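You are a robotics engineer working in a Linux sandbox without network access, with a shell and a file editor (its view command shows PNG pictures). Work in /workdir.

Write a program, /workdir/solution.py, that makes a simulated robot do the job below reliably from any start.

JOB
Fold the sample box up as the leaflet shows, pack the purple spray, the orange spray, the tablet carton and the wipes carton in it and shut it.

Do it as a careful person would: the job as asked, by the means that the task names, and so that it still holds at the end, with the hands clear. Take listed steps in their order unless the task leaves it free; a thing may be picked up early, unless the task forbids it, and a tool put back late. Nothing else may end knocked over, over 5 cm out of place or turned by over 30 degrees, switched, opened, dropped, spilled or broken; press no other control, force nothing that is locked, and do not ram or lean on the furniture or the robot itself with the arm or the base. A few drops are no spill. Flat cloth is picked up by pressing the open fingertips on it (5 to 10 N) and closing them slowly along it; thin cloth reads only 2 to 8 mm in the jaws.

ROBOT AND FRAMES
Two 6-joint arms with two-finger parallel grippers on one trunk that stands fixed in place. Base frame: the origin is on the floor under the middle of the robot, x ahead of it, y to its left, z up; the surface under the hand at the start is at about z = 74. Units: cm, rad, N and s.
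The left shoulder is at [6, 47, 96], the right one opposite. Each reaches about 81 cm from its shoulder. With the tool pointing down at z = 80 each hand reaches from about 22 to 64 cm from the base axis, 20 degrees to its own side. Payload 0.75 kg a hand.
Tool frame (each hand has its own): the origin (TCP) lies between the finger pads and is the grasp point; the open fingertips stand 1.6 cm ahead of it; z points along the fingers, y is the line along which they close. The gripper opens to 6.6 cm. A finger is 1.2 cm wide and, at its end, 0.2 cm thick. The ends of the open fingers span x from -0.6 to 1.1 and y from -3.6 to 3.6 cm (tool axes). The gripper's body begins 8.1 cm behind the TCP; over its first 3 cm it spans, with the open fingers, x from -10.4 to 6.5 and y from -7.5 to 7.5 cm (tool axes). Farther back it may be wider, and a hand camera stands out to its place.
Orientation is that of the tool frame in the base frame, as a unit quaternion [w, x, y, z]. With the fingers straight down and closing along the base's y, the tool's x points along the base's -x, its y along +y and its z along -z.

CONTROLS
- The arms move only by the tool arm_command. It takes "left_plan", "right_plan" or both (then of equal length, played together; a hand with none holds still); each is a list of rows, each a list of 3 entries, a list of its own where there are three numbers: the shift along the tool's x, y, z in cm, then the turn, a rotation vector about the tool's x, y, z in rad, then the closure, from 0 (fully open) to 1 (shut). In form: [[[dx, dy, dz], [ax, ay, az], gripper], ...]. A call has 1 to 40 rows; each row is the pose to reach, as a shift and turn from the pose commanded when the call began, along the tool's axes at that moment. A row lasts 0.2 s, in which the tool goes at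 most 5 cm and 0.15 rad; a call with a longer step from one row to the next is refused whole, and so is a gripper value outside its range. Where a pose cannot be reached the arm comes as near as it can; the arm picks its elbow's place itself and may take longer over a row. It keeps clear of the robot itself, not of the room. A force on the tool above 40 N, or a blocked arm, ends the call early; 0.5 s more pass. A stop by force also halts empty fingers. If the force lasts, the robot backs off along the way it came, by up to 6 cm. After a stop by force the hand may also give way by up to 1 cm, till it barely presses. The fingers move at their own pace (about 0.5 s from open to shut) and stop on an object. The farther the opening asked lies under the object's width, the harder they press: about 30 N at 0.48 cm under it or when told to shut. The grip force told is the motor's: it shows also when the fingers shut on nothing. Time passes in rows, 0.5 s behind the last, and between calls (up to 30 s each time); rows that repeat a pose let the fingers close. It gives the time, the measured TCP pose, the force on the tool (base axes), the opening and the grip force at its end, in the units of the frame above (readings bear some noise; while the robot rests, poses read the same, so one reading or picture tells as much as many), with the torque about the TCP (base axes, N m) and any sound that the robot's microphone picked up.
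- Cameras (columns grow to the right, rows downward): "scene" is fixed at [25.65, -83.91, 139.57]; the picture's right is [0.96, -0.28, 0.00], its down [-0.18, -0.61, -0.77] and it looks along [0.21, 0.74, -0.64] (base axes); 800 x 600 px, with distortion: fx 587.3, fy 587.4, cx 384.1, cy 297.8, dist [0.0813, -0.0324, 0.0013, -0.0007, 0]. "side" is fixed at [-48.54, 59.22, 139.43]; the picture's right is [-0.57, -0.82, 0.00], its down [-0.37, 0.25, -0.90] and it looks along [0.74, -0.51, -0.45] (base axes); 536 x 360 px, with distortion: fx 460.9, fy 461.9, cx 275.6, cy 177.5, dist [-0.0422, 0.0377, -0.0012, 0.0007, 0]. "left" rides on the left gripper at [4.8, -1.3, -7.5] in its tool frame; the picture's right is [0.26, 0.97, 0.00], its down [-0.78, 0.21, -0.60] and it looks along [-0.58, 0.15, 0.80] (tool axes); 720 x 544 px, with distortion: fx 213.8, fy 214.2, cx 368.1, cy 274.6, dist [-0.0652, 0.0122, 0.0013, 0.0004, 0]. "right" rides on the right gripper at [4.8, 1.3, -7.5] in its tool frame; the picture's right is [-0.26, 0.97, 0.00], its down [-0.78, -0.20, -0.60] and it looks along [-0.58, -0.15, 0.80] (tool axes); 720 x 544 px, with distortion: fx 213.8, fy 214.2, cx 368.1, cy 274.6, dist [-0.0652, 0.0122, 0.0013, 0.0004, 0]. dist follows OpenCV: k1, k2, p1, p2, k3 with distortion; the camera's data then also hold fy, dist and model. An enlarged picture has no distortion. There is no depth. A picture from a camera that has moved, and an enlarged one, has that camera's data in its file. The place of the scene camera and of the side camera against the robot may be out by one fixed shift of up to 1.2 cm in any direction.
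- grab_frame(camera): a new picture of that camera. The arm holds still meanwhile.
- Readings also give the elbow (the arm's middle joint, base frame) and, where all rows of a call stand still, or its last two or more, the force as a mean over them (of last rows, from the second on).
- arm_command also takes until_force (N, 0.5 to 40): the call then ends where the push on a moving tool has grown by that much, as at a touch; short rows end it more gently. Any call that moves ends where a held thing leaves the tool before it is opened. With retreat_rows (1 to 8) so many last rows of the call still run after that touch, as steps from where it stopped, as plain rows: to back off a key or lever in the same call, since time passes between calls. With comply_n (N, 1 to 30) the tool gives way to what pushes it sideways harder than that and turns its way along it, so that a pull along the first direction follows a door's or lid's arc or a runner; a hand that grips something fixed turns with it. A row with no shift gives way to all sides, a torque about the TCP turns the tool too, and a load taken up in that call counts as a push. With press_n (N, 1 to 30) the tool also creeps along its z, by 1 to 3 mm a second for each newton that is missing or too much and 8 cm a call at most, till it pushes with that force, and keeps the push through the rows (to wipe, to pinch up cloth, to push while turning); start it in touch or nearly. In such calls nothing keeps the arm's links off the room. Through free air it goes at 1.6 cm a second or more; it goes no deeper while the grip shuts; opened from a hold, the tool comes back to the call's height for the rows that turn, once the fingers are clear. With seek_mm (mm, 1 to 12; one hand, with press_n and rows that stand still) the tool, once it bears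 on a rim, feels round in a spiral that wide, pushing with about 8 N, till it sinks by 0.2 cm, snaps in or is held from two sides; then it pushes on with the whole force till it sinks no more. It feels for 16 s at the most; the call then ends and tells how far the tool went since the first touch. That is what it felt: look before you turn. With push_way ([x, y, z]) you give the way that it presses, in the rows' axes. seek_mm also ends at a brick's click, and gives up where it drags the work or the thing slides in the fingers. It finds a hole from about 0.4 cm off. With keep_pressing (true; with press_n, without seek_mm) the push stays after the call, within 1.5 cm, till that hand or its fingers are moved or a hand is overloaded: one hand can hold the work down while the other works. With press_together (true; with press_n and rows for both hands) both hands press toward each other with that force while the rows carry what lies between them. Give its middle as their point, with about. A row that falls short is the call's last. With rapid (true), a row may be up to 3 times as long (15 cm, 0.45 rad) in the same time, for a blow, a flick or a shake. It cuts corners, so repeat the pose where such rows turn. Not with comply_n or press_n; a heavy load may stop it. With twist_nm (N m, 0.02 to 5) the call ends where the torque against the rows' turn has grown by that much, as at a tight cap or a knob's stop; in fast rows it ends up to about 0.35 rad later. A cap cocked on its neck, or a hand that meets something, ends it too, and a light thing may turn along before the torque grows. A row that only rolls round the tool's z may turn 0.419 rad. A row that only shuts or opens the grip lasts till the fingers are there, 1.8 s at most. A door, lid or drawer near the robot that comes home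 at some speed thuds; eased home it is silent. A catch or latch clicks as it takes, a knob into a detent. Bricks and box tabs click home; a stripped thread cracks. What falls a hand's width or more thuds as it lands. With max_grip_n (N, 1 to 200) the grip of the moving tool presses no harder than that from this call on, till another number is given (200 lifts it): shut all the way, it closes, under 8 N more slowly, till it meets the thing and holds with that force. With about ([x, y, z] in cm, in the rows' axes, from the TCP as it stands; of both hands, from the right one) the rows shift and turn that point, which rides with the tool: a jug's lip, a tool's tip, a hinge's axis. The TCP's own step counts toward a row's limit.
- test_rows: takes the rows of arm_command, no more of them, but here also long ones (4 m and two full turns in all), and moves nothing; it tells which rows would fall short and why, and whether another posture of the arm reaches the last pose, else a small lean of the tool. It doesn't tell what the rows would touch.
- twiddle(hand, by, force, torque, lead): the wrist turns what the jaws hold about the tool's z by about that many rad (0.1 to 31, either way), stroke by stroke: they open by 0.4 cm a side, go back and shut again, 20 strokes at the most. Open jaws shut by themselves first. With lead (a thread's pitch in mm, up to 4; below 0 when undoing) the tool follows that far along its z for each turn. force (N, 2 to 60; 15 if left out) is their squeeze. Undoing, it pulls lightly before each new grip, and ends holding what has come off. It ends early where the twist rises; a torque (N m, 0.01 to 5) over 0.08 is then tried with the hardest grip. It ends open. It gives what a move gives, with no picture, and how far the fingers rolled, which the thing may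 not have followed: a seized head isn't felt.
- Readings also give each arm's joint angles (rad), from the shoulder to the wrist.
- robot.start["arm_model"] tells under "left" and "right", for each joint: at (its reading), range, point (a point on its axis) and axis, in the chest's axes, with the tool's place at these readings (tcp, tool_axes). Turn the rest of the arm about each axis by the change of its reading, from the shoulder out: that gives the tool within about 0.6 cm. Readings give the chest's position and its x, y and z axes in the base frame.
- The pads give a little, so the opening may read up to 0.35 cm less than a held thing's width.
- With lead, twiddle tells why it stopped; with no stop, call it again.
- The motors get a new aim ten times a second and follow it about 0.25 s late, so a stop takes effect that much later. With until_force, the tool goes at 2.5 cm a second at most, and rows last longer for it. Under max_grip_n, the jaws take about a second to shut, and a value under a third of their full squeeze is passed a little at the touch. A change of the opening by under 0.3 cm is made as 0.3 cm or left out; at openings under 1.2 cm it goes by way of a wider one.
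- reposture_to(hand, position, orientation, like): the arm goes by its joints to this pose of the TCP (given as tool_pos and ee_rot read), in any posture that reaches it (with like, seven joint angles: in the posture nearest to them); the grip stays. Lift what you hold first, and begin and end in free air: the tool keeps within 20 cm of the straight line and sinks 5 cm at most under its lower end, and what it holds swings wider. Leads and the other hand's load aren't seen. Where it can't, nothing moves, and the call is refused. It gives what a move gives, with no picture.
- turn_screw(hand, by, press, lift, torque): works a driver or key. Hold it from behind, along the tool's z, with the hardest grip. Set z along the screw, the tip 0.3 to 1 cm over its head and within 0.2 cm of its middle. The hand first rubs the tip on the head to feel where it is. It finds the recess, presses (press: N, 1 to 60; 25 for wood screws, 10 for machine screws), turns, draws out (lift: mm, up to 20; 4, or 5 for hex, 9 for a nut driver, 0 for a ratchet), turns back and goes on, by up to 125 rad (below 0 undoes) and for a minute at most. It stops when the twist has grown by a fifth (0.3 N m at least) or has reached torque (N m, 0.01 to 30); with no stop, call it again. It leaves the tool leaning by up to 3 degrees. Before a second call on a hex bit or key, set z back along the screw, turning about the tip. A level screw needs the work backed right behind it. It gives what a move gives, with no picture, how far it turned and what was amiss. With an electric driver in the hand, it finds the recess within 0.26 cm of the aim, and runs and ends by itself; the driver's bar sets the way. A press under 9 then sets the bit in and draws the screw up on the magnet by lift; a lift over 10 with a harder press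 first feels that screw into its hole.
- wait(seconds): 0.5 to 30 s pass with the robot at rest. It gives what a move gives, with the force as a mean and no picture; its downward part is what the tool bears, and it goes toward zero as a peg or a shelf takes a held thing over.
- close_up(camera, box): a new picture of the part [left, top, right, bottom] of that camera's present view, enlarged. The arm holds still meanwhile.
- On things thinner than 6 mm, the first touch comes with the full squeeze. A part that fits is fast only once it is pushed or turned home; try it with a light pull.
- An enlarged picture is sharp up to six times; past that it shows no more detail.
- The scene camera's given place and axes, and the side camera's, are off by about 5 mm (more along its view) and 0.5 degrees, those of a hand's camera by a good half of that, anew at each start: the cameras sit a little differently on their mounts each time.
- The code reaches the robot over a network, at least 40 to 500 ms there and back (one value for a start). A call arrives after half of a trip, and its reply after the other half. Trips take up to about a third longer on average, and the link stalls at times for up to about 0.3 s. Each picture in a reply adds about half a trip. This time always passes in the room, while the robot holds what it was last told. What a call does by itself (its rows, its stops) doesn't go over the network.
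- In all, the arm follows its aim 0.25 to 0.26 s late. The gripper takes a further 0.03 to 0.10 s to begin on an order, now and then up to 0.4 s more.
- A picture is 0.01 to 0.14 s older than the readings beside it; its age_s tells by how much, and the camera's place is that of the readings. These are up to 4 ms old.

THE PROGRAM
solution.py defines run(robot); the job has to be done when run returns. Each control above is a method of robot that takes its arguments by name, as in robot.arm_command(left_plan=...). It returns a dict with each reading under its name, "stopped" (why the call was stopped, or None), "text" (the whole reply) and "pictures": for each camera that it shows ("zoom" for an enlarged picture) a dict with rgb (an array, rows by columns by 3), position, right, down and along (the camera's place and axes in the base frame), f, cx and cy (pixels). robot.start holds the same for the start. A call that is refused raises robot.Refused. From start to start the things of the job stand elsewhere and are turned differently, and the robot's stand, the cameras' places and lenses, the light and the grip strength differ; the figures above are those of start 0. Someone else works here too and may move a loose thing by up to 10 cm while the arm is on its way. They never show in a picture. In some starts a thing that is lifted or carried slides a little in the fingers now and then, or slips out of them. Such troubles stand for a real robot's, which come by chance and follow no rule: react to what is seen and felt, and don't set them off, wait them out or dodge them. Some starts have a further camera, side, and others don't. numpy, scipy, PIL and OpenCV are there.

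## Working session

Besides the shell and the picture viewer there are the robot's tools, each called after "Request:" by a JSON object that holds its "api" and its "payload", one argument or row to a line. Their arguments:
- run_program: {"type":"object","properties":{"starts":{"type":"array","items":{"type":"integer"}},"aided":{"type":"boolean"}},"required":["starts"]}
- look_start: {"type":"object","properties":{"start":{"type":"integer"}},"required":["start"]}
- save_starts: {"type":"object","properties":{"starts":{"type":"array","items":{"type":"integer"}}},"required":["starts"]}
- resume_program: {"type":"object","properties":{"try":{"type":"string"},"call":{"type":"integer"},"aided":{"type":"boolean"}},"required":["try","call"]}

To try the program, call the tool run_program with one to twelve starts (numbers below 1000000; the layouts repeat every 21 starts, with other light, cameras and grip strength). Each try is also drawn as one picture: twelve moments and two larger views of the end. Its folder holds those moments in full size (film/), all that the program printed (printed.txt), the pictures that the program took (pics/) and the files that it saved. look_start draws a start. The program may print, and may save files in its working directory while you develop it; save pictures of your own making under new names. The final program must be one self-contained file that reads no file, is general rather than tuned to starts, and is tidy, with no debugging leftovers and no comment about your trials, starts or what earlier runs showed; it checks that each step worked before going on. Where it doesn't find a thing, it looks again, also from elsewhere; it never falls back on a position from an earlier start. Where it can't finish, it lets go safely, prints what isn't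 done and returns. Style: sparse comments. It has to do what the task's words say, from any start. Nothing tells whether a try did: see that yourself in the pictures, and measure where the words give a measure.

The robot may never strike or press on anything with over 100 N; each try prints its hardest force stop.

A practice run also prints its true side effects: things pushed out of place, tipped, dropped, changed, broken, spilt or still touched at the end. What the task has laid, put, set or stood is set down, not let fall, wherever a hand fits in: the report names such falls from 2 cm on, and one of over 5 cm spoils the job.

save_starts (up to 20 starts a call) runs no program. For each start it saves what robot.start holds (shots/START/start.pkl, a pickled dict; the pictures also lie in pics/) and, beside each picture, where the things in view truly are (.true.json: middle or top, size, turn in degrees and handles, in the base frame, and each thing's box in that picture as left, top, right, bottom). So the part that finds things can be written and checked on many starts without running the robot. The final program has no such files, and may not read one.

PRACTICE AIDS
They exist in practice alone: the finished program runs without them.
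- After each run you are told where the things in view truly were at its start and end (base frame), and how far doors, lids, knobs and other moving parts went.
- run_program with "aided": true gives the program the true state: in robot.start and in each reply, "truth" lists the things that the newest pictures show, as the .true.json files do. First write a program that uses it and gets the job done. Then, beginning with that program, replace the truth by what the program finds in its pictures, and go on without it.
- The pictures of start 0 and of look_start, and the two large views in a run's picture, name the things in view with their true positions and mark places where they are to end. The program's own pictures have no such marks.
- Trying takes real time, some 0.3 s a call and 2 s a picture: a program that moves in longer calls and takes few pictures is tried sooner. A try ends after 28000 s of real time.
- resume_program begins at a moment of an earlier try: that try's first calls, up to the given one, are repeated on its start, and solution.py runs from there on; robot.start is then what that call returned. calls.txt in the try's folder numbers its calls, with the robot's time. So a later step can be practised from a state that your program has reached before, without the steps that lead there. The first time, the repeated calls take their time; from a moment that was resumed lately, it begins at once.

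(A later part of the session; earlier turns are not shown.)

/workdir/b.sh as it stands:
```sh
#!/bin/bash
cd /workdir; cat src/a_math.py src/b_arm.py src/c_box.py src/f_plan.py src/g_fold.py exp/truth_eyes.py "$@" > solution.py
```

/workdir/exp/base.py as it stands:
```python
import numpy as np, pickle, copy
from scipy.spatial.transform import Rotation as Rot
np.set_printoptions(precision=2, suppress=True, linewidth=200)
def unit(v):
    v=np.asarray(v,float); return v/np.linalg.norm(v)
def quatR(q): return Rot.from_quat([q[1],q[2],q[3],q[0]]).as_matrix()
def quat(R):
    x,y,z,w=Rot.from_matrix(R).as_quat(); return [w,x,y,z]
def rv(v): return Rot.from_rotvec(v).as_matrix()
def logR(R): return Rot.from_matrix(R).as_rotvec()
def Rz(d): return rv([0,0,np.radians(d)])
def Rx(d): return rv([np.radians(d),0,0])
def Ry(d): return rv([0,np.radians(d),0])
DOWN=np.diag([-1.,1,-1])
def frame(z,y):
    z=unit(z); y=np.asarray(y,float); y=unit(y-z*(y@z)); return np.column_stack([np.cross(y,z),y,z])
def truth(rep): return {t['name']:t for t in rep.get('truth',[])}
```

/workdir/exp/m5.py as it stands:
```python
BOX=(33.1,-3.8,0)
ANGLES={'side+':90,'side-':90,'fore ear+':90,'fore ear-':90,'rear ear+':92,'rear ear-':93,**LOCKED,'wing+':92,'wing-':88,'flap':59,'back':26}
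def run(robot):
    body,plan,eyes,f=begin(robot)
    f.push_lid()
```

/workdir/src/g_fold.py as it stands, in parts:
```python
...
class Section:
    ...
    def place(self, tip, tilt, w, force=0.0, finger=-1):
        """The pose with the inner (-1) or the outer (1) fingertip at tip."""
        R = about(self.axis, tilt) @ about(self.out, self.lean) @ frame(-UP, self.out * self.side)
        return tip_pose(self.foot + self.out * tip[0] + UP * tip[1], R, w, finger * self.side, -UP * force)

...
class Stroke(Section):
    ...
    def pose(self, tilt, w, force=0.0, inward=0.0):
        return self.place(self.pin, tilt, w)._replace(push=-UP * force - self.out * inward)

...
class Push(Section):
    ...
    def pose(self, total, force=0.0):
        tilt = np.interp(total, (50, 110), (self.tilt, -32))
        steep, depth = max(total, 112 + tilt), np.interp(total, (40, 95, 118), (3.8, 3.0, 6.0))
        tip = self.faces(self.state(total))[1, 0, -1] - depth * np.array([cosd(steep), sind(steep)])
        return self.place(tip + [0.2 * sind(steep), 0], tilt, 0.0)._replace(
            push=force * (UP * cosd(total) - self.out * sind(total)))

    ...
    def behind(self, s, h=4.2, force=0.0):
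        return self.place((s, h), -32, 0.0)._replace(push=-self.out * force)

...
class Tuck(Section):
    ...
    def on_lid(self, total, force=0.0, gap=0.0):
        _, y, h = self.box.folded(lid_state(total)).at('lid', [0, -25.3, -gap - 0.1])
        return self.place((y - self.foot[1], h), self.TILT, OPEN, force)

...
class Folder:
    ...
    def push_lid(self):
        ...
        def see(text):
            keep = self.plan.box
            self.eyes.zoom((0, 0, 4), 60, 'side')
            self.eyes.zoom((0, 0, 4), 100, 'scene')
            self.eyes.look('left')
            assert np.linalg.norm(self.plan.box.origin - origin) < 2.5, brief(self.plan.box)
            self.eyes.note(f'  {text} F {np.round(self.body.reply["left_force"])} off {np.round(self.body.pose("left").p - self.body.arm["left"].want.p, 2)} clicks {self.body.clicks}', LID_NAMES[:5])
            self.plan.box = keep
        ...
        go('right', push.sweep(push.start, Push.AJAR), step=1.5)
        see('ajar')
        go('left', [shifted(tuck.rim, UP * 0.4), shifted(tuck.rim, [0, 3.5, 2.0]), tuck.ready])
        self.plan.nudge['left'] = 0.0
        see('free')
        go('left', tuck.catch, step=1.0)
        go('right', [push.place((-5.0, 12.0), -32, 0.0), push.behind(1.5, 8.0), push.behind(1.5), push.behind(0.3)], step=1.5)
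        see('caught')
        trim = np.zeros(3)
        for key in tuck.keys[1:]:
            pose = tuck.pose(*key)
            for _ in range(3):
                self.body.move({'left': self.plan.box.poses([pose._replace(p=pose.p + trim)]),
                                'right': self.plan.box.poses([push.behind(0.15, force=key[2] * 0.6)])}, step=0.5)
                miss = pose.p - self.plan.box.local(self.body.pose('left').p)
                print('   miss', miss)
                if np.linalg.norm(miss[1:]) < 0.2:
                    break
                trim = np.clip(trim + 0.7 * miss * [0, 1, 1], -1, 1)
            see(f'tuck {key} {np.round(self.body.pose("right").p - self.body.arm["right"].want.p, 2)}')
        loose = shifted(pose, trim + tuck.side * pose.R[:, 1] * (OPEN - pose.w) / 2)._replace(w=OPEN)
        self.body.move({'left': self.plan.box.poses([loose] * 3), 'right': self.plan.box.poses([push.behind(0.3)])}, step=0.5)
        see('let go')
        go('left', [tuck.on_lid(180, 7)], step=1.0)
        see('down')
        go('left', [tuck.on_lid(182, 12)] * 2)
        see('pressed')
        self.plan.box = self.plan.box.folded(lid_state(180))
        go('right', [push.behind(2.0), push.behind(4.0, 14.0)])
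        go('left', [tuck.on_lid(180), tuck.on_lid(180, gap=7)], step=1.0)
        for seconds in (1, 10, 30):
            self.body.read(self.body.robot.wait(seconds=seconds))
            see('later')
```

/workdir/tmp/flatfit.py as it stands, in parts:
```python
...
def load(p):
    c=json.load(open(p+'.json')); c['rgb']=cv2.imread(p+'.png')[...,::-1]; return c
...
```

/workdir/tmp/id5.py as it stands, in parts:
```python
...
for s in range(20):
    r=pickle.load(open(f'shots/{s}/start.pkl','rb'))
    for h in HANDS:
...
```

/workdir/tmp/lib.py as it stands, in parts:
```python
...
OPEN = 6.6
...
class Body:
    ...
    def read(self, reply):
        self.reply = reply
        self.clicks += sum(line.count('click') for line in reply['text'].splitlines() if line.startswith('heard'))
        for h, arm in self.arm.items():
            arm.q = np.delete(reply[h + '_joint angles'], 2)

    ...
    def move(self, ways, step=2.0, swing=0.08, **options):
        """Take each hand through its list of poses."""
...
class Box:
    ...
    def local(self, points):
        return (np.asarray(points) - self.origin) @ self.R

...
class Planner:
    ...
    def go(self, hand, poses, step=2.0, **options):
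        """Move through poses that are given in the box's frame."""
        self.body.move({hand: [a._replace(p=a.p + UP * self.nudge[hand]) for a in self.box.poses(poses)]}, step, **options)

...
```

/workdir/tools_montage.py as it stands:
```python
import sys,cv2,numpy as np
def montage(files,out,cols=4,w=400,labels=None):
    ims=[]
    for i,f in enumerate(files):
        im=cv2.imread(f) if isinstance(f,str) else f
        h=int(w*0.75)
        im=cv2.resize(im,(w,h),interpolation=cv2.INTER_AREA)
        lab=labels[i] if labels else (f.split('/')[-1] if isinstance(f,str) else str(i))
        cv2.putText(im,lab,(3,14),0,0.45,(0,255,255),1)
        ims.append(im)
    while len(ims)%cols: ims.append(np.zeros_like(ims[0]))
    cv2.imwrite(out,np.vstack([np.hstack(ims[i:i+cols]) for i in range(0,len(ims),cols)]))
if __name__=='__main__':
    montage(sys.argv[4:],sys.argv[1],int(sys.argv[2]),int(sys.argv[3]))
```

Request:
{"api": "resume_program", "payload": {
  "try": "082_start9",
  "call": 990,
  "aided": true
}}

```text
start 9: the program ran to its end; ended at 1306 s after 121 calls; force stops 0; side effects: sample box lid is still touched; picture: runs/085_start9/film.png
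truly, at the start (base frame, cm): sample box middle [38.3, -8.9, 74.1], turned 176.0 degrees; purple spray middle [27.6, 26.2, 76.1], turned -92.0 degrees; sample box inside top [38.3, -9.1, 74.3], turned 176.0 degrees; orange spray middle [27.4, 19.8, 76.1], turned -92.0 degrees; tablet carton middle [50.3, 14.1, 75.1], turned 4.0 degrees; wipes carton middle [51.7, 25.2, 75.0], turned 37.0 degrees; bottle rest middle [27.4, 23.0, 74.6], turned -92.0 degrees; sample box right side middle [26.3, -8.1, 74.1], turned to 0.0 degrees (shut 90.0, open 0.0); sample box right front ear middle [27.0, 2.6, 74.1], turned to -0.0 degrees (shut 90.0, open 0.0); sample box inner wall middle [39.4, 7.0, 74.1], turned to 0.0 degrees (shut 90.0, open 0.0); sample box right back ear middle [25.6, -18.6, 74.1], turned to 0.0 degrees (shut 90.0, open 0.0); sample box front wall middle [39.0, 1.6, 74.1], turned to -0.0 degrees (shut 90.0, open 0.0); sample box wall top middle [39.2, 4.4, 74.1], turned to -0.0 degrees (shut 90.0, open 0.0); sample box back wall middle [37.6, -19.5, 74.1], turned to -0.0 degrees (shut 90.0, open 0.0); sample box left side middle [50.3, -9.7, 74.1], turned to 0.0 degrees (shut 90.0, open 0.0); sample box right lid wing middle [25.9, -29.1, 74.1], turned to 0.0 degrees (shut 90.0, open 0.0)
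truly, at the end (base frame, cm): sample box middle [33.3, -2.4, 74.2], turned 180.0 degrees; purple spray middle [27.6, 26.2, 76.1], turned -92.0 degrees; orange spray middle [27.4, 19.8, 76.1], turned -92.0 degrees; tablet carton middle [50.3, 14.1, 75.1], turned 4.0 degrees; wipes carton middle [51.7, 25.2, 75.0], turned 37.0 degrees; sample box lid flap middle [33.4, 3.1, 87.5], turned to 49.5 degrees (shut 90.0, open 0.0); sample box wall top middle [33.4, 5.5, 79.0], turned to 80.5 degrees (shut 90.0, open 0.0); sample box lid middle [33.3, -5.0, 83.4], turned to 62.0 degrees (shut 90.0, open 0.0); sample box inner wall middle [33.4, 5.1, 76.7], turned to 98.6 degrees (shut 90.0, open 0.0); sample box front wall middle [33.4, 5.8, 76.6], turned to 89.5 degrees (shut 90.0, open 0.0); sample box left lid wing middle [42.4, -3.7, 82.1], turned to 92.4 degrees (shut 90.0, open 0.0); sample box right lid wing middle [24.0, -3.6, 82.1], turned to 88.3 degrees (shut 90.0, open 0.0); sample box back wall middle [33.2, -10.9, 76.5], turned to 81.9 degrees (shut 90.0, open 0.0); sample box left side middle [42.9, -2.4, 76.6], turned to 90.5 degrees (shut 90.0, open 0.0); sample box right side middle [23.7, -2.3, 76.6], turned to 90.0 degrees (shut 90.0, open 0.0); sample box left back ear middle [40.2, -10.3, 76.5], turned to 89.4 degrees (shut 90.0, open 0.0)
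truly, parts that move: sample box right side turns from 90 (shut) to 0 (open) degrees: 0 at the start, 0 to 90.1 on the way, 90 at the end; sample box right front ear turns from 90 (shut) to 0 (open) degrees: -0 at the start, -0 to 90.2 on the way, 89.6 at the end; sample box inner wall turns from 90 (shut) to 0 (open) degrees: 0 at the start, 0 to 99 on the way, 98.6 at the end; sample box right back ear turns from 90 (shut) to 0 (open) degrees: 0 at the start, 0 to 92.6 on the way, 91.8 at the end; sample box front wall turns from 90 (shut) to 0 (open) degrees: -0 at the start, -0 to 90.6 on the way, 89.5 at the end; sample box wall top turns from 90 (shut) to 0 (open) degrees: -0 at the start, -0 to 80.5 on the way, 80.5 at the end; sample box back wall turns from 90 (shut) to 0 (open) degrees: -0 at the start, -0 to 90.6 on the way, 81.9 at the end; sample box left side turns from 90 (shut) to 0 (open) degrees: 0 at the start, 0 to 90.5 on the way, 90.5 at the end
  before 0 -45 0 -46 F [ 10. -12.  -6.] off [-0.12  0.01  0.02] clicks 0 | (33.1,-3.8,0) back=26 lid=-1 flap=59 wing+=92 wing-=88
  rim F [ 6. -4. 14.] off [ 0.31 -0.09 -0.02] clicks 0 | (33.2,-3.9,0) back=26 lid=-1 flap=59 wing+=92 wing-=88
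  ajar F [ 4. -1. 16.] off [ 0.25  0.   -0.05] clicks 0 | (33.1,-3.9,0) back=91 lid=61 flap=59 wing+=92 wing-=88
  free F [-2.  0. -9.] off [-0.06 -0.02  0.09] clicks 0 | (33.2,-3.8,0) back=91 lid=61 flap=59 wing+=92 wing-=88
  caught F [ 2. -3.  4.] off [-0.06  0.18 -0.56] clicks 0 | (33.2,-3.7,0) back=91 lid=64 flap=60 wing+=92 wing-=88
   miss [ 0.3  -0.25  0.71]
   miss [ 0.04  0.35 -0.66]
   miss [ 0.06 -0.07  0.35]
  tuck (155, 85, 4) [ 0.17  0.23 -0.06] F [ 3. -3.  7.] off [-0.06  0.   -0.38] clicks 0 | (33.2,-3.6,0) back=89 lid=68 flap=84 wing+=92 wing-=88
   miss [ 0.08  0.22 -0.24]
   miss [ 0.   -0.1   0.12]
  tuck (158, 104, 6) [ 0.2   0.18 -0.09] F [ 3. -2.  6.] off [-0.   -0.07 -0.23] clicks 0 | (33.2,-3.6,0) back=89 lid=71 flap=101 wing+=92 wing-=88
   miss [ 0.09 -0.07 -0.1 ]
  tuck (168, 104, 6) [ 0.16  0.26 -0.07] F [ 4. -0.  7.] off [-0.09 -0.1  -0.01] clicks 0 | (33.2,-3.6,0) back=89 lid=79 flap=102 wing+=92 wing-=88
  let go F [ 10. -14.  -6.] off [0.01 0.03 0.14] clicks 0 | (33.3,-3.1,0) back=90 lid=77 flap=60 wing+=92 wing-=88
  down F [-2.  4. 25.] off [ 0.22 -0.36  1.12] clicks 0 | (33.5,-3.5,0) back=90 lid=84 flap=54 wing+=92 wing-=88
  pressed F [-4.  6. 23.] off [ 0.3  -0.43  1.46] clicks 0 | (33.6,-3.6,0) back=91 lid=84 flap=52 wing+=92 wing-=88
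  later F [ 0.  1. -7.] off [-0.06 -0.2   0.42] clicks 0 | (33.3,-2.4,0) back=83 lid=65 flap=50 wing+=92 wing-=88
  later F [ 3. -3. -4.] off [-0.03 -0.39  0.82] clicks 0 | (33.3,-2.4,0) back=82 lid=63 flap=50 wing+=92 wing-=88
  later F [ 3. -2. -2.] off [ 0.07 -0.51  1.34] clicks 0 | (33.3,-2.4,0) back=82 lid=62 flap=50 wing+=92 wing-=88
```

```bash
cd /workdir/runs/085_start9/pics && ls | grep png | tail -42 | tr '\n' ' '
```

```text
1112_zoom.png 1113_left.png 1118_side.png 1119_zoom.png 1120_scene.png 1121_zoom.png 1122_left.png 1125_side.png 1126_zoom.png 1127_scene.png 1128_zoom.png 1129_left.png 1132_side.png 1133_zoom.png 1134_scene.png 1135_zoom.png 1136_left.png 1139_side.png 1140_zoom.png 1141_scene.png 1142_zoom.png 1143_left.png 1146_side.png 1147_zoom.png 1148_scene.png 1149_zoom.png 1150_left.png 1156_side.png 1157_zoom.png 1158_scene.png 1159_zoom.png 1160_left.png 1162_side.png 1163_zoom.png 1164_scene.png 1165_zoom.png 1166_left.png 1168_side.png 1169_zoom.png 1170_scene.png 1171_zoom.png 1172_left.png 
```

```bash
cd /workdir/runs/085_start9/pics && python3 ../../../tools_montage.py /workdir/tmp/m.png 3 560 1126_zoom.png 1128_zoom.png 1129_left.png 1133_zoom.png 1135_zoom.png 1136_left.png
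```

```text
(no output)
```

View /workdir/tmp/m.png

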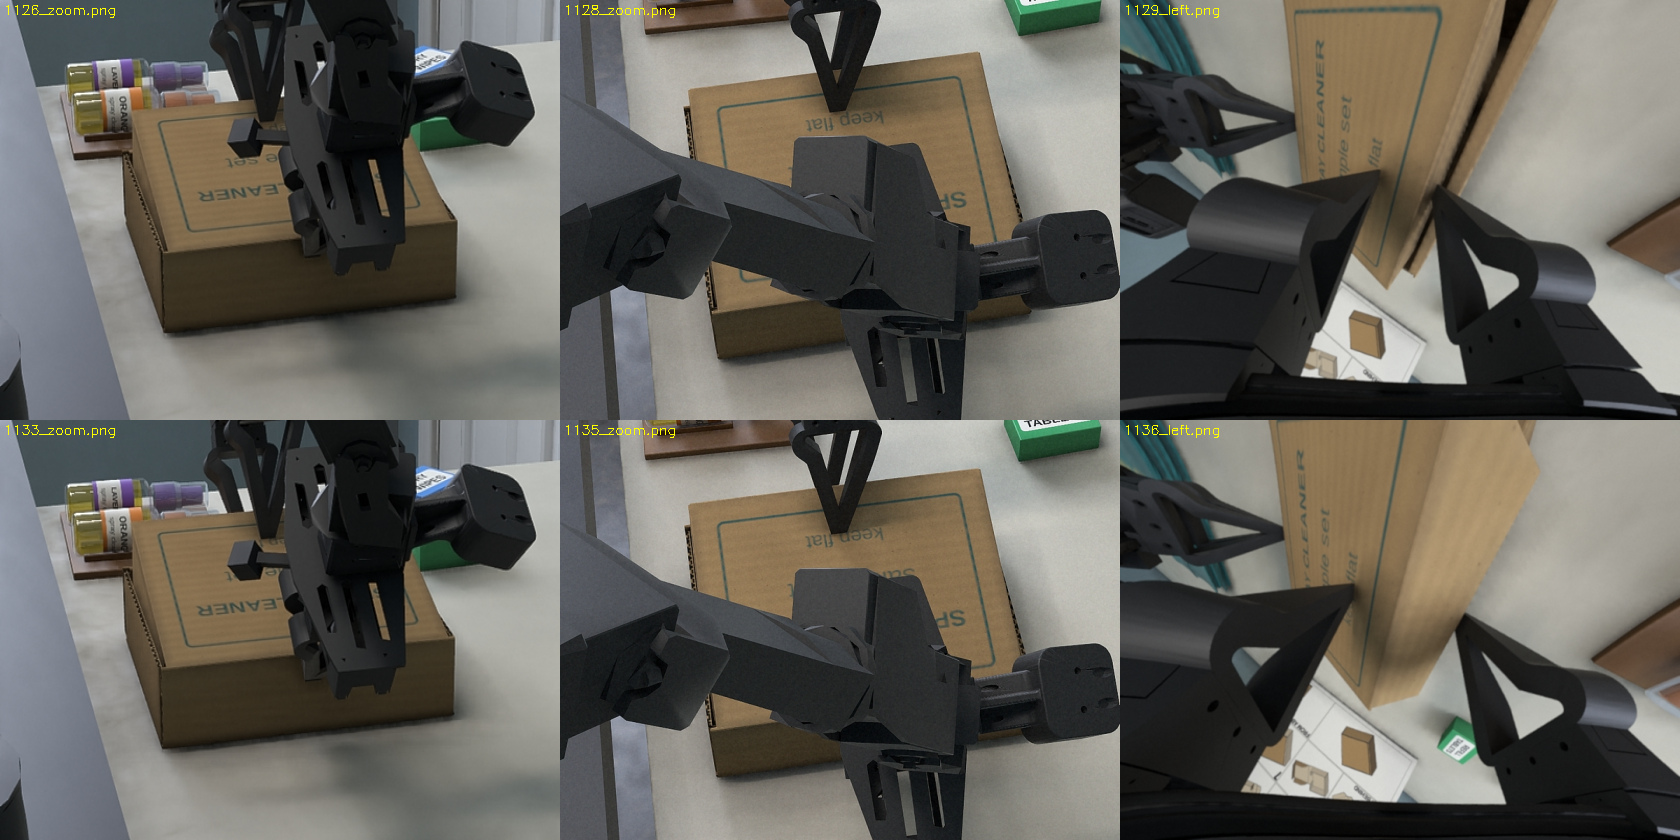

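```bash
cd /workdir
python3 - <<'EOF'
s=open('src/g_fold.py').read()
s=s.replace("return self.place((y - self.foot[1], h), self.TILT, OPEN, force)","return self.place((y - self.foot[1], h), np.interp(total, (168, 171, 180), (self.TILT, -15, 4)), self.SPAN, force)")
a=s.index("        trim = np.zeros(3)")
b=s.index("        see('down')")
s=s[:a]+'''        trim = np.zeros(3)
        for keys in (tuck.keys[1:3], tuck.keys[3:]):
            poses = [tuck.pose(*key) for key in keys]
            for _ in range(3):
                self.body.move({'left': self.plan.box.poses([a._replace(p=a.p + trim) for a in poses]),
                                'right': self.plan.box.poses([push.behind(0.15, force=3.5)])}, step=0.5)
                poses = poses[-1:]
                short = np.minimum(poses[0].p - self.plan.box.local(self.body.pose('left').p), 0) * [0, 1, 1]
                print('   miss', poses[0].p - self.plan.box.local(self.body.pose('left').p))
                if short.min() > -0.25:
                    break
                trim = trim + 0.7 * short
            see(f'tuck {keys} {np.round(self.body.pose("right").p - self.body.arm["right"].want.p, 2)}')
        self.body.move({'left': self.plan.box.poses([tuck.on_lid(total, 4) for total in (169, 171, 174)]),
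                        'right': self.plan.box.poses([push.behind(0.3)])}, step=0.5)
        see('rolled')
        go('left', [tuck.on_lid(180, 7)], step=1.0)
'''+s[b:]
open('src/g_fold.py','w').write(s)
EOF
./b.sh exp/m5.py && python3 mock.py 9 | tail -12
```

```text
  caught F [0 0 0] off [-0.09  0.25 -1.25] clicks 0 | (33.1,-3.8,0) back=26 lid=0 flap=59 wing+=92 wing-=88
   miss [0.13 0.87 0.16]
  tuck [(155, 85, 4), (158, 104, 6)] [ 0.07  0.47 -0.34] F [0 0 0] off [-0.13 -0.87 -0.16] clicks 0 | (33.1,-3.8,0) back=26 lid=0 flap=59 wing+=92 wing-=88
   miss [0.23 0.11 0.64]
  tuck [(168, 104, 6)] [ 0.07  0.47 -0.34] F [0 0 0] off [-0.23 -0.11 -0.64] clicks 0 | (33.1,-3.8,0) back=26 lid=0 flap=59 wing+=92 wing-=88
  rolled F [0 0 0] off [-0.17  0.01 -1.05] clicks 0 | (33.1,-3.8,0) back=26 lid=0 flap=59 wing+=92 wing-=88
  down F [0 0 0] off [-0.26  0.2  -1.45] clicks 0 | (33.1,-3.8,0) back=26 lid=0 flap=59 wing+=92 wing-=88
  pressed F [0 0 0] off [-0.21  0.31 -1.1 ] clicks 0 | (33.1,-3.8,0) back=26 lid=0 flap=59 wing+=92 wing-=88
  later F [0 0 0] off [ 0.29 -0.47  2.45] clicks 0 | (33.1,-3.8,0) back=90 lid=90 flap=59 wing+=92 wing-=88
  later F [0 0 0] off [ 0.29 -0.47  2.45] clicks 0 | (33.1,-3.8,0) back=90 lid=90 flap=59 wing+=92 wing-=88
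  later F [0 0 0] off [ 0.29 -0.47  2.45] clicks 0 | (33.1,-3.8,0) back=90 lid=90 flap=59 wing+=92 wing-=88
mock ok 97.20000000000002 24
```

Request:
{"api": "resume_program", "payload": {
  "try": "082_start9",
  "call": 990,
  "aided": true
}}

```text
start 9: the program ran to its end; ended at 1302 s after 108 calls; force stops 0; side effects: none; picture: runs/086_start9/film.png
truly, at the start (base frame, cm): sample box middle [38.3, -8.9, 74.1], turned 176.0 degrees; purple spray middle [27.6, 26.2, 76.1], turned -92.0 degrees; sample box inside top [38.3, -9.1, 74.3], turned 176.0 degrees; orange spray middle [27.4, 19.8, 76.1], turned -92.0 degrees; tablet carton middle [50.3, 14.1, 75.1], turned 4.0 degrees; wipes carton middle [51.7, 25.2, 75.0], turned 37.0 degrees; bottle rest middle [27.4, 23.0, 74.6], turned -92.0 degrees; sample box right side middle [26.3, -8.1, 74.1], turned to 0.0 degrees (shut 90.0, open 0.0); sample box right front ear middle [27.0, 2.6, 74.1], turned to -0.0 degrees (shut 90.0, open 0.0); sample box inner wall middle [39.4, 7.0, 74.1], turned to 0.0 degrees (shut 90.0, open 0.0); sample box right back ear middle [25.6, -18.6, 74.1], turned to 0.0 degrees (shut 90.0, open 0.0); sample box front wall middle [39.0, 1.6, 74.1], turned to -0.0 degrees (shut 90.0, open 0.0); sample box wall top middle [39.2, 4.4, 74.1], turned to -0.0 degrees (shut 90.0, open 0.0); sample box back wall middle [37.6, -19.5, 74.1], turned to -0.0 degrees (shut 90.0, open 0.0); sample box left side middle [50.3, -9.7, 74.1], turned to 0.0 degrees (shut 90.0, open 0.0); sample box right lid wing middle [25.9, -29.1, 74.1], turned to 0.0 degrees (shut 90.0, open 0.0)
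truly, at the end (base frame, cm): sample box middle [33.1, -3.5, 74.1], turned -179.0 degrees; purple spray middle [27.6, 26.2, 76.1], turned -92.0 degrees; sample box inside top [33.1, -3.6, 74.3], turned -179.0 degrees; orange spray middle [27.4, 19.8, 76.1], turned -92.0 degrees; tablet carton middle [50.3, 14.1, 75.1], turned 4.0 degrees; wipes carton middle [51.7, 25.2, 75.0], turned 37.0 degrees; sample box wall top middle [33.0, 4.4, 79.0], turned to 83.4 degrees (shut 90.0, open 0.0); sample box lid middle [33.1, -4.2, 78.8], turned to 93.6 degrees (shut 90.0, open 0.0); sample box lid flap middle [33.0, 3.6, 76.7], turned to 84.6 degrees (shut 90.0, open 0.0); sample box inner wall middle [33.0, 4.1, 76.7], turned to 97.1 degrees (shut 90.0, open 0.0); sample box front wall middle [33.0, 4.7, 76.6], turned to 89.5 degrees (shut 90.0, open 0.0); sample box back wall middle [33.2, -11.7, 76.6], turned to 87.4 degrees (shut 90.0, open 0.0); sample box right front ear middle [26.3, 4.3, 76.5], turned to 89.6 degrees (shut 90.0, open 0.0); sample box left back ear middle [40.1, -11.2, 76.5], turned to 89.4 degrees (shut 90.0, open 0.0); sample box right back ear middle [26.2, -11.4, 76.5], turned to 89.4 degrees (shut 90.0, open 0.0); sample box left lid wing middle [42.2, -3.8, 77.0], turned to 92.2 degrees (shut 90.0, open 0.0)
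truly, parts that move: sample box right side turns from 90 (shut) to 0 (open) degrees: 0 at the start, 0 to 90.1 on the way, 90.1 at the end; sample box right front ear turns from 90 (shut) to 0 (open) degrees: -0 at the start, -0 to 89.9 on the way, 89.6 at the end; sample box inner wall turns from 90 (shut) to 0 (open) degrees: 0 at the start, 0 to 99 on the way, 97.1 at the end; sample box right back ear turns from 90 (shut) to 0 (open) degrees: 0 at the start, 0 to 92.6 on the way, 89.4 at the end; sample box front wall turns from 90 (shut) to 0 (open) degrees: -0 at the start, -0 to 90.4 on the way, 89.5 at the end; sample box wall top turns from 90 (shut) to 0 (open) degrees: -0 at the start, -0 to 83.4 on the way, 83.4 at the end; sample box back wall turns from 90 (shut) to 0 (open) degrees: -0 at the start, -0 to 90.6 on the way, 87.4 at the end; sample box left side turns from 90 (shut) to 0 (open) degrees: 0 at the start, 0 to 90.5 on the way, 90.5 at the end
  before 0 -45 0 -46 F [ 11. -11.  -7.] off [-0.02  0.03 -0.15] clicks 0 | (33.1,-3.8,0) back=26 lid=-1 flap=59 wing+=92 wing-=88
  rim F [ 1.  2. 15.] off [ 0.3  -0.05  0.  ] clicks 0 | (33.2,-3.9,0) back=26 lid=-1 flap=59 wing+=92 wing-=88
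  ajar F [ 2. -1. 17.] off [ 0.3  -0.05  0.08] clicks 0 | (33.2,-3.9,0) back=91 lid=60 flap=59 wing+=92 wing-=88
  free F [ 0.  1. -9.] off [-0.01 -0.04  0.14] clicks 0 | (33.2,-3.7,0) back=91 lid=60 flap=59 wing+=92 wing-=88
  caught F [ 2. -1.  6.] off [-0.05  0.22 -0.59] clicks 0 | (33.1,-3.6,0) back=91 lid=64 flap=60 wing+=92 wing-=88
   miss [0.06 0.22 0.06]
  tuck [(155, 85, 4), (158, 104, 6)] [ 0.11  0.22 -0.09] F [-8. 16.  5.] off [-0.06 -0.22 -0.06] clicks 0 | (33.3,-3.6,0) back=90 lid=69 flap=111 wing+=92 wing-=88
   miss [0.02 0.1  0.05]
  tuck [(168, 104, 6)] [ 0.22  0.28 -0.03] F [ 2. -0.  7.] off [-0.02 -0.1  -0.05] clicks 0 | (33.2,-3.6,1) back=90 lid=80 flap=108 wing+=92 wing-=88
  rolled F [-9. 14.  3.] off [-0.17  0.13 -0.67] clicks 0 | (33.1,-3.4,1) back=88 lid=89 flap=90 wing+=92 wing-=88
  down F [-10.  16.  11.] off [-0.14  0.03 -0.26] clicks 0 | (33.1,-3.4,1) back=87 lid=93 flap=86 wing+=92 wing-=88
  pressed F [-2.  2. 13.] off [-0.16 -0.01  0.14] clicks 0 | (33.1,-3.4,1) back=87 lid=94 flap=85 wing+=92 wing-=88
  later F [ 0.  0. -7.] off [ 0.05 -0.07  0.45] clicks 0 | (33.1,-3.5,1) back=87 lid=94 flap=85 wing+=92 wing-=88
  later F [ 4. -7. -4.] off [ 0.13 -0.21  0.89] clicks 0 | (33.1,-3.5,1) back=87 lid=94 flap=85 wing+=92 wing-=88
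  later F [ 2. -5. -2.] off [ 0.17 -0.26  1.5 ] clicks 0 | (33.1,-3.5,1) back=87 lid=94 flap=85 wing+=92 wing-=88
```

```bash
cd /workdir
cp -r src tmp/src_086; ls runs/086_start9/film
```

```text
00_1197s.png
01_1212s.png
02_1229s.png
03_1232s.png
04_1239s.png
05_1241s.png
06_1247s.png
07_1249s.png
08_1251s.png
09_1258s.png
10_1301s.png
11_1302s.png
```

View /workdir/runs/086_start9/film.png

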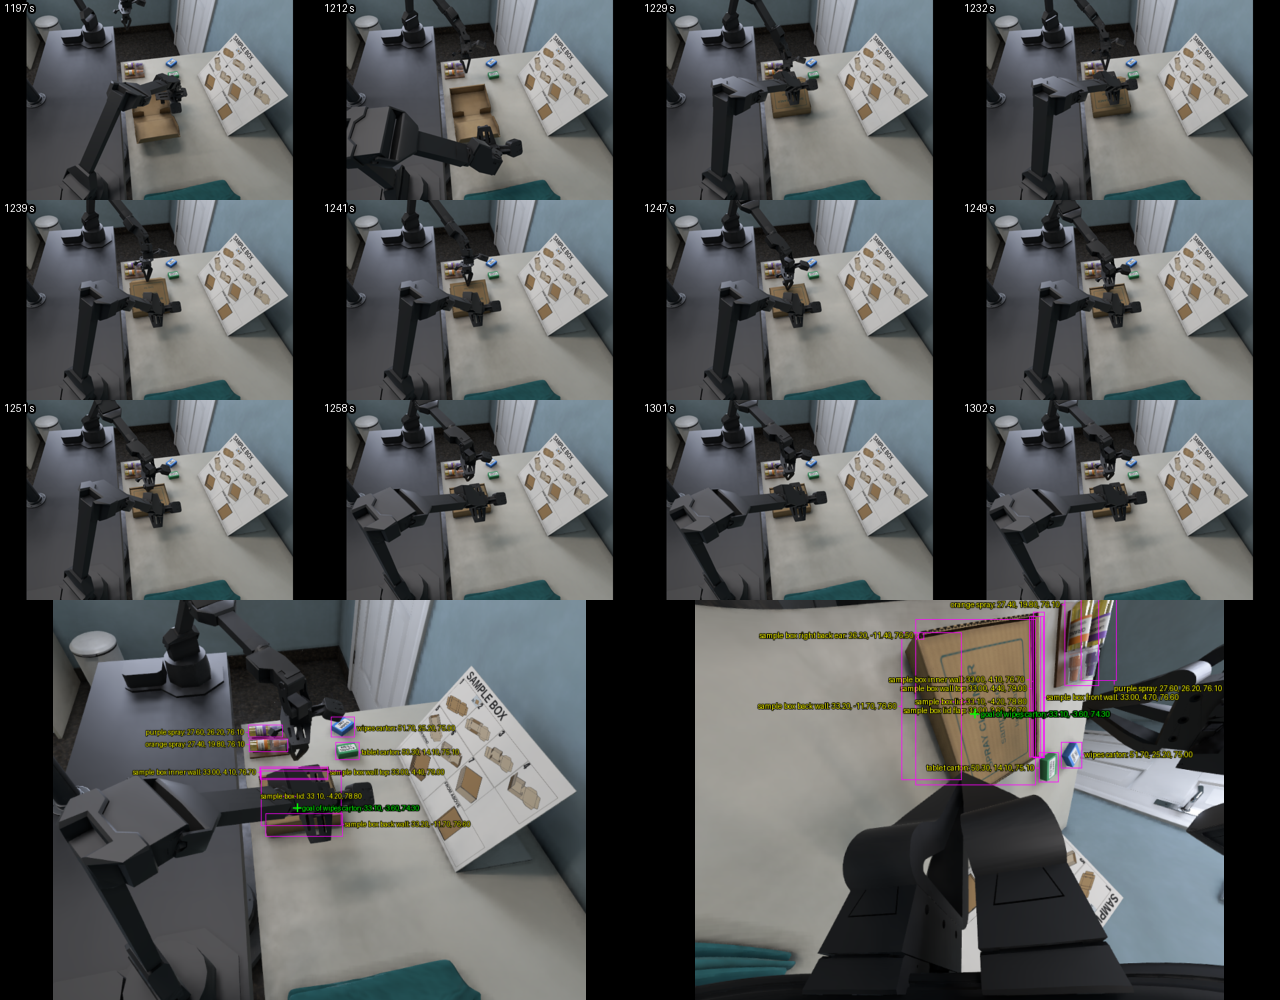

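```bash
cd /workdir && cat tmp/flatfit.py tmp/fit3.py; cat mock.py; cat lib.sh; cat exp/e7.py | head -30; cat start0/pics/000_right.json
```

```text
exec(open('exp/base.py').read()); exec(open('exp/kin.py').read())
import cv2,json,glob
from scipy.ndimage import map_coordinates
def load(p):
    c=json.load(open(p+'.json')); c['rgb']=cv2.imread(p+'.png')[...,::-1]; return c
def camRT(c):
    R=np.column_stack([c['right'],c['down'],c['along']]); u,_,v=np.linalg.svd(R); return u@v,np.array(c['position'],float)
def proj(c,R,t,P):
    v=(P-t)@R; z=np.maximum(v[...,2],1e-3); x=v[...,0]/z; y=v[...,1]/z; r=x*x+y*y
    if 'dist' in c:
        k1,k2,p1,p2,k3=c['dist']; s=1+k1*r+k2*r*r+k3*r**3
        x,y=x*s+2*p1*x*y+p2*(r+2*x*x),y*s+p1*(r+2*y*y)+2*p2*x*y
    return np.stack([c['cx']+c['f']*x,c['cy']+c.get('fy',c['f'])*y],-1)
HALF=[(0,18.2),(3.67,18.2),(3.8,18.48),(6.8,18.48),(6.9,18.2),(9.0,18.2),(9.35,12.95),(9.9,12.95),(9.9,13.72),(13.2,13.72),(14.2,11.7),(14.2,7.83),(14.42,7.83),(14.42,-7.83),(14.2,-7.83),(14.2,-11.45),(13.2,-13.4),(9.9,-13.4),(9.8,-13.65),(11.5,-15.3),(13.1,-18),(13.1,-26.1),(9.2,-27.6),(9.2,-28.3),(8.65,-28.3),(7.5,-32.25),(0,-32.25)]
def samples(half=HALF):
    P,N,I=[],[],[]
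    for s in(1,-1):
        for i,(a,b) in enumerate(zip(half,half[1:])):
            a=np.array(a)*[s,1]; b=np.array(b)*[s,1]; L=np.linalg.norm(b-a)
            if L<1.5: continue
            d=(b-a)/L
            for u in np.arange(.35,L-.3,.35): P.append([*(a+d*u),.3]); N.append([-d[1]*s,d[0]*s,0]); I.append(i)
    return np.array(P),np.array(N),np.array(I)
def cardness(rgb):
    f=cv2.GaussianBlur(rgb.astype(np.float32),(0,0),.8); return f[...,0]-f[...,2],f.mean(2)
def fit(c,P,N,R,t,ranges=(30,20,12,6,4,3),dbg=None):
    A,L=cardness(c['rgb']); H,Wd=A.shape; R0,t0=R,t
    fing=cv2.dilate((cv2.GaussianBlur(L,(0,0),2)<55).astype(np.uint8),np.ones((5,5)))
    for rg in ranges:
        uv=proj(c,R,t,P); n=proj(c,R,t,P+N*.05)-uv; tg=proj(c,R,t,P+np.cross(N,[0,0,1])*.05)-uv
        nn=np.stack([-tg[:,1],tg[:,0]],1); nn/=np.linalg.norm(nn,axis=1)[:,None]; nn*=np.sign((nn*n).sum(1))[:,None]
        ok=(((P-t)@R)[:,2]>2)&(uv[:,0]>5)&(uv[:,0]<Wd-6)&(uv[:,1]>5)&(uv[:,1]<H-6)
        s=np.arange(-rg-3,rg+3.1,.5); pts=uv[:,None]+nn[:,None]*s[:,None]
        prof=map_coordinates(A,[pts[...,1],pts[...,0]],order=1,mode='nearest')
        g=prof[:,:-4]-prof[:,4:]; g=g[:,4:-4]; ss=s[6:-6]; k=g.argmax(1); ar=np.arange(len(k)); kk=np.clip(k,1,len(ss)-2)
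        a,b_,cc=g[ar,kk-1],g[ar,kk],g[ar,kk+1]; off=ss[kk]+.5*np.clip(.5*(a-cc)/np.minimum(a-2*b_+cc,-1e-6),-1,1)
        hit=uv+nn*off[:,None]; o=np.clip(hit+nn*4,0,[Wd-1,H-1]).astype(int)
        ok&=(b_>10)&(k==kk)&(fing[o[:,1],o[:,0]]==0)
        if ok.sum()<20: return None
        for it in range(4):
            f=lambda x:((proj(c,R@rv(x[3:]),t+x[:3],P[ok])-hit[ok])*nn[ok]).sum(1)
            r=f(np.zeros(6)); J=np.stack([(f(np.eye(6)[i]*1e-4)-r)/1e-4 for i in range(6)],1)
            w=1/(1+(r/(rg*.25))**2)**2; Hh=J.T@(J*w[:,None]); pr=np.array([1,1,1,400,400,400.])*.3
            x=-np.linalg.solve(Hh+np.diag(pr),J.T@(w*r)+pr*np.r_[t-t0,logR(R0.T@R)]); R=R@rv(x[3:]); t=t+x[:3]
    if dbg is not None:
        im=np.ascontiguousarray(c['rgb'][...,::-1])
        for u,o in zip(proj(c,R,t,P),ok):
            if np.abs(u).max()<2000: cv2.circle(im,tuple(int(v) for v in u.round()),1,(0,255,0) if o else (0,0,255),-1)
        dbg.append(im)
    res=np.full(len(P),np.nan); res[ok]=-r/((n*nn).sum(1)[ok]/.05)
    return R,t,np.median(np.abs(r)),ok.sum(),np.linalg.inv(Hh+np.diag(pr)),res
def boxpose(T):
    loc={'back wall':(0,-10.57),'front wall':(0,10.56),'inner wall':(0,16.0),'left side':(12.07,0),'right side':(-12.07,0),'wall top':(0,13.3),'right front ear':(-12.06,10.73),'left front ear':(12.06,10.73),'right back ear':(-12.02,-10.55),'left back ear':(12.02,-10.55),'lid':(0,-20.67),'right lid wing':(-11.01,-20.98),'left lid wing':(11.01,-20.98),'':(0,0)}
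    a=np.array([complex(*v) for k,v in loc.items() if ('sample box '+k).strip() in T]); b=np.array([complex(*T[('sample box '+k).strip()]['centre'][:2]) for k in loc if ('sample box '+k).strip() in T])
    r=((b-b.mean())*np.conj(a-a.mean())).sum(); r/=abs(r); o=b.mean()-r*a.mean(); return np.array([o.real,o.imag,74.]),Rz(np.degrees(np.angle(r)))
CAM={h:(np.array([4.8,-1.3*s,-7.5]),None) for h,s in(('left',1),('right',-1))}
if __name__=='__main__':
    from tools_montage import montage
    np.set_printoptions(precision=2)
    RES=[];OUT={}
    for st in (16,9):
        T={}
        for cn in ['scene','left','right','side']:
            for t in json.load(open(f'shots/{st}/pics/000_{cn}.true.json'))['things']: T[t['name']]=t
        C,B=boxpose(T); P,N,I=samples(); P=P@B.T+C; N=N@B.T; dbg=[]
        S=pickle.load(open(f'shots/{st}/start.pkl','rb'))
        for h in('left','right'):
            Rc,tc=camRT(S['pictures'][h]); Rt=quatR(S[h+'_ee_rot']); hR=Rt.T@Rc; ht=Rt.T@(tc-S[h+'_tool_pos']); print(st,h,ht)
            for f in sorted(glob.glob(f'runs/007_start{st}/pics/*_{h}.png'))[1:]:
                c=load(f[:-4]); R0,t0=camRT(c); o=fit(c,P,N,R0,t0,dbg=dbg)
                if o is None: continue
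                R,t,m,n,cov,res=o; Rt0=R0@hR.T; p0=t0-Rt0@ht; Rt1=R@hR.T; p1=t-Rt1@ht
                q=Kin(h).ik(p0,Rt0)
                if m<.5 and np.sqrt(np.diag(cov)[:3].max())<.35:
                    RES.append(res); OUT.setdefault((st,h),[]).append((q,p0,Rt0,p1,Rt1,cov,hR,ht,R,t))
                    if 0: print(f[-13:-10],q,'dp',p1-p0,'dR(tool)',np.degrees(logR(Rt0.T@Rt1)).round(1),round(m,2),n)
        if st==16: montage(dbg[::4],'tmp/m.png',4,480)
    RES=np.array(RES)
    print([(i,round(float(np.nanmedian(RES[:,I==i])),2)) for i in np.unique(I)])
    pickle.dump(OUT,open('tmp/cal.pkl','wb'))
exec(open('exp/base.py').read()); exec(open('exp/kin.py').read())
from scipy.optimize import least_squares
O=pickle.load(open('tmp/cal.pkl','rb'))
for (st,h),D in O.items():
    k=Kin(h)
    def tq(q):
        p,R,ax,pt=k.chain(q); hand=ax@np.cross(R[:,2],[0,0,-1]); up,fore=np.sin(q[1]+Kin.OFF),np.sin(q[1]+q[2])
        return np.array([0,.6*up+.4*fore,.7*fore+.3*hand[2],hand[3],hand[4],0])
    def model(x,d):
        q=d[0]; g=tq(q); p,R=k.fk(q+np.radians(x[:6]+x[12:18]*g+x[24:30]*np.tanh(g*10)))
        Rb=rv(np.radians(x[21:24])); p=k.base+Rb@(p-k.base)+x[18:21]; R=Rb@R
        return R@rv(np.radians(x[9:12]))@d[6],p+R@(d[7]+x[6:9])
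    def err(x,d):
        R,t=model(x,d); return np.r_[t-d[9],logR(d[8].T@R)]
    Ls=[np.linalg.cholesky(np.linalg.inv(d[5]*.1+np.diag([.03]*3+[.001]*3)**2)).T for d in D]
    print(st,h,len(D))
    for name,sig in (('offs',[5]*6+[.4]*3+[.4]*3+[1e-4]*18),('offs+base',[5]*6+[.4]*3+[.4]*3+[1e-4]*6+[1]*6+[1e-4]*6),('offs+flex',[5]*6+[.4]*3+[.4]*3+[2]*6+[1e-4]*12),('all',[5]*6+[.4]*3+[.4]*3+[2]*6+[1]*6+[1]*6)):
        sig=np.array(sig); r=least_squares(lambda u:np.r_[np.concatenate([L@err(u*sig,d) for L,d in zip(Ls,D)]),u],np.zeros(30),loss='soft_l1'); x=r.x*sig
        E=np.array([err(x,d) for d in D]); print('  ',name,'cost %.0f'%r.cost,'pos',E[:,:3].std(0),'deg',np.degrees(E[:,3:].std(0)),'\n      ',*[x[i:i+6] for i in range(0,30,6) if sig[i]>.01])
"""kinematics-only stand-in to catch crashes and reach errors: python3 mock.py START [start.pkl]"""
import sys,json,runpy,os,pickle
exec(open('/workdir/exp/base.py').read()); exec(open('/workdir/exp/kin.py').read())
class Mock:
    class Refused(Exception): pass
    def __init__(s,n):
        s.start=pickle.load(open(f'/workdir/shots/{n}/start.pkl','rb')); T={}
        for c in ['scene','left','right','side']:
            for t in json.load(open(f'/workdir/shots/{n}/pics/000_{c}.true.json'))['things']: T[t['name']]=t
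        s.start['truth']=list(T.values()); s.T=[]; s.t=0; s.K={h:Kin(h) for h in('left','right')}; s.calls=0
        s.cmd={h:(np.array(s.start[h+'_tool_pos']),DOWN) for h in s.K}; s.q={h:joints(s.start,h) for h in s.K}; s.g={h:0 for h in s.K}
    def rep(s):
        s.calls+=1; r={'stopped':None,'text':'time','time_s':round(s.t,1),'truth':s.T,'pictures':{}}
        for h in s.K:
            q=s.q[h].copy(); q[1]+=0.018; p,R=s.K[h].fk(q)
            r.update({h+'_tool_pos':p.tolist(),h+'_ee_rot':quat(R),h+'_joint angles':np.insert(q,2,0).tolist(),h+'_force':[0,0,0],h+'_ft_torque':[0,0,0],h+'_opening':6.6*(1-s.g[h]),h+'_finger_force':0})
        return r
    def arm_command(s,left_plan=None,right_plan=None,**k):
        for h,P in(('left',left_plan),('right',right_plan)):
            if not P: continue
            assert 1<=len(P)<=40; p0,R0=s.cmd[h]; pp,RR=p0,R0
            for d,a,g in P:
                p,R=p0+R0@d,R0@rv(a); assert 0<=g<=1
                if np.linalg.norm(p-pp)>5 or np.linalg.norm(logR(RR.T@R))>.15: raise s.Refused(f'step {np.linalg.norm(p-pp)} {np.linalg.norm(logR(RR.T@R))}')
                q=s.K[h].ik(p,R,s.q[h]); assert q is not None,(h,p); s.q[h]=q; pp,RR=p,R; s.g[h]=g
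            s.cmd[h]=(p,R); n=len(P)
        s.t+=n*.2+1; return s.rep()
    def reposture_to(s,hand,position,orientation,like=None):
        s.cmd[hand]=(np.array(position),quatR(orientation)); s.q[hand]=s.K[hand].ik(*s.cmd[hand]); assert s.q[hand] is not None; s.t+=2; return s.rep()
    def test_rows(s,**k): return {'text':'ok'}
    def wait(s,seconds): s.t+=seconds; return s.rep()
    def grab_frame(s,camera): return {'pictures':{camera:s.start['pictures'][camera]},'truth':s.T}
    def close_up(s,camera,box): return {'pictures':{'zoom':s.start['pictures'][camera]},'truth':s.T}
if __name__=='__main__':
    m=Mock(int(sys.argv[1])); os.makedirs('/tmp/mk',exist_ok=True); os.chdir('/tmp/mk')
    runpy.run_path('/workdir/solution.py')['run'](m); print('mock ok',m.t,m.calls)
#!/bin/bash
cd /workdir; cat src/[a-z]_*.py exp/truth_eyes.py > tmp/lib.py
def run(robot):
    b=Bot(robot); C,B=boxpose(b.T)
    W=lambda *v: C+B@np.array(v)
    RL=B@Rx(-35)@Rz(90)@DOWN
    b.jump('left',tcp(W(-2,14,15),RL),RL)
    R2=B@Ry(10)@Rx(10)@Rz(-90)@DOWN; yo=3.3*np.sign(R2[:,1]@B@[1,0,0])
    b.jump('right',tcp(W(10,-8,15),R2),R2)
    b.go(left=[(tcp(W(-2,7,3),RL),RL,1)],right=[(tcp(W(15.5,-4,3),R2,yo),R2,0)]); b.show('left'); b.show('right')
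    for z in (.8,-.8): b.go(step=.5,left=[(tcp(W(-2,7.5,z),RL),RL,1)]); b.show('left',z)
    b.pic('left'); C,B=boxpose(b.T)
    for z in (.3,0):
        b.go(step=.5,right=[(tcp(W(15.5,-4,z),R2,yo),R2,0)]); b.show('right',z)
    for x in (14.4,14,13.6):
        b.go(step=.3,right=[(tcp(W(x,-4,0),R2,yo),R2,0)]); b.show('right',x)
    b.pic('right')
    for a in (5,10,15,20,30,45,60,75,90,105):
        r=3.9; t=np.radians(a)
        b.go(step=.3,right=[(tcp(W(9.65+r*np.cos(t),-4,r*np.sin(t)),R2,yo),R2,0)]); b.pic('right'); b.show('right',a)
    b.go(right=[(tcp(W(14,-4,5),R2,yo),R2,0),(tcp(W(14,-4,10),R2,yo),R2,0)]); b.pic('right'); b.show('right','rel')
    b.took(robot.wait(seconds=10)); b.pic('right'); b.show('right','wait')
{"position": [27.93, -12.21, 109.95], "right": [0.2543, 0.9671, -0.0105], "down": [0.7806, -0.1989, 0.5925], "along": [0.5709, -0.1589, -0.8055], "f": 213.8, "cx": 368.1, "cy": 274.6, "fy": 214.2, "dist": [-0.0652, 0.0122, 0.0013, 0.0004, 0], "model": "radial", "age_s": 0.046}
```

```bash
cd /workdir && ls runs/082_start9/pics | grep -E "left|right" | grep png | wc -l; cd runs/082_start9/pics; F=$(ls | grep -E "(left|right).png" | awk 'NR%9==3' | head -12); python3 ../../../tools_montage.py /workdir/tmp/m.png 4 480 $F; ls /workdir/runs/082_start9; nproc; free -m | head -2
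```

```text
33
calls.txt
film
film.png
pics
printed.txt
solution.py
2
               total        used        free      shared  buff/cache   available
Mem:            3984         303        3683          13         221        3681
```

View /workdir/tmp/m.png

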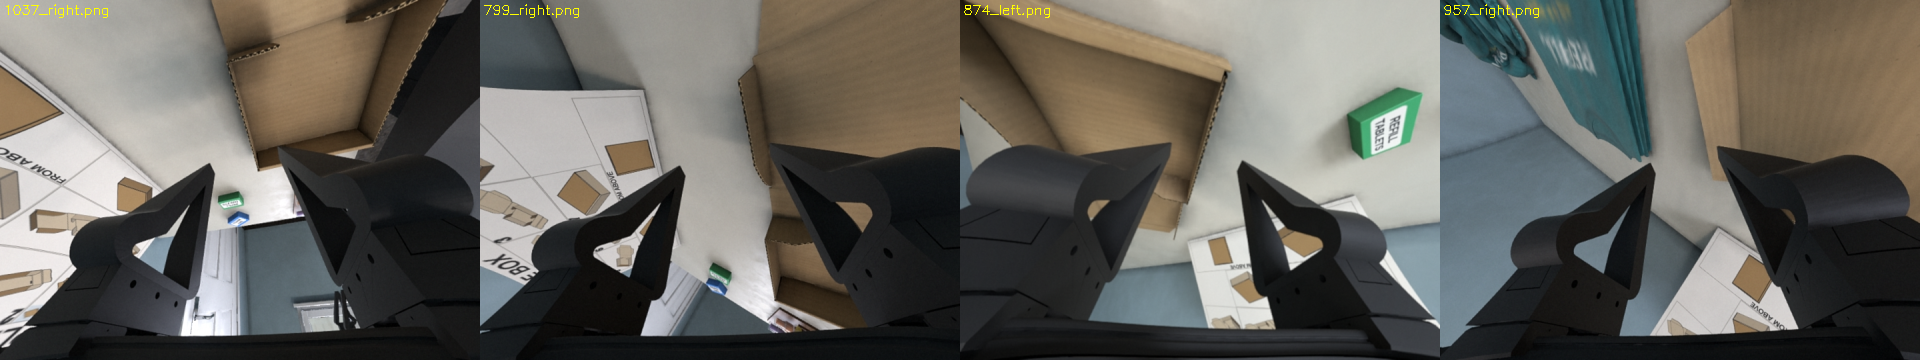

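```bash
cd /workdir && python3 - <<'EOF'
import cv2,numpy as np,pickle
T=[]
for s in range(20):
    S=pickle.load(open(f'shots/{s}/start.pkl','rb')); im=S['pictures']['scene']['rgb'][...,::-1]
    t=cv2.resize(im,(380,285),interpolation=cv2.INTER_AREA); cv2.putText(t,f"{s} {'side' in S['pictures']}",(3,14),0,.5,(0,255,255),1); T.append(t)
cv2.imwrite('tmp/m.png',np.vstack([np.hstack(T[i:i+5]) for i in range(0,20,5)]))
print([ (pickle.load(open(f'shots/{s}/start.pkl','rb'))['pictures']['scene']['rgb'].shape[:2]) for s in (0,1,2,3)])
S=pickle.load(open(f'shots/3/start.pkl','rb')); print({k:v for k,v in S['pictures']['left'].items() if k!='rgb'})
EOF
```

```text
[(600, 800), (600, 800), (600, 800), (600, 800)]
{'position': array([ 27.83,  12.47, 107.31]), 'right': array([-0.257 ,  0.9663,  0.0097]), 'down': array([0.7803, 0.2016, 0.5921]), 'along': array([ 0.5702,  0.1597, -0.8059]), 'f': 213.8, 'cx': 368.1, 'cy': 274.6, 'fy': 214.2, 'dist': array([-0.0652,  0.0122,  0.0013,  0.0004,  0.    ]), 'model': 'radial', 'age_s': 0.03}
```

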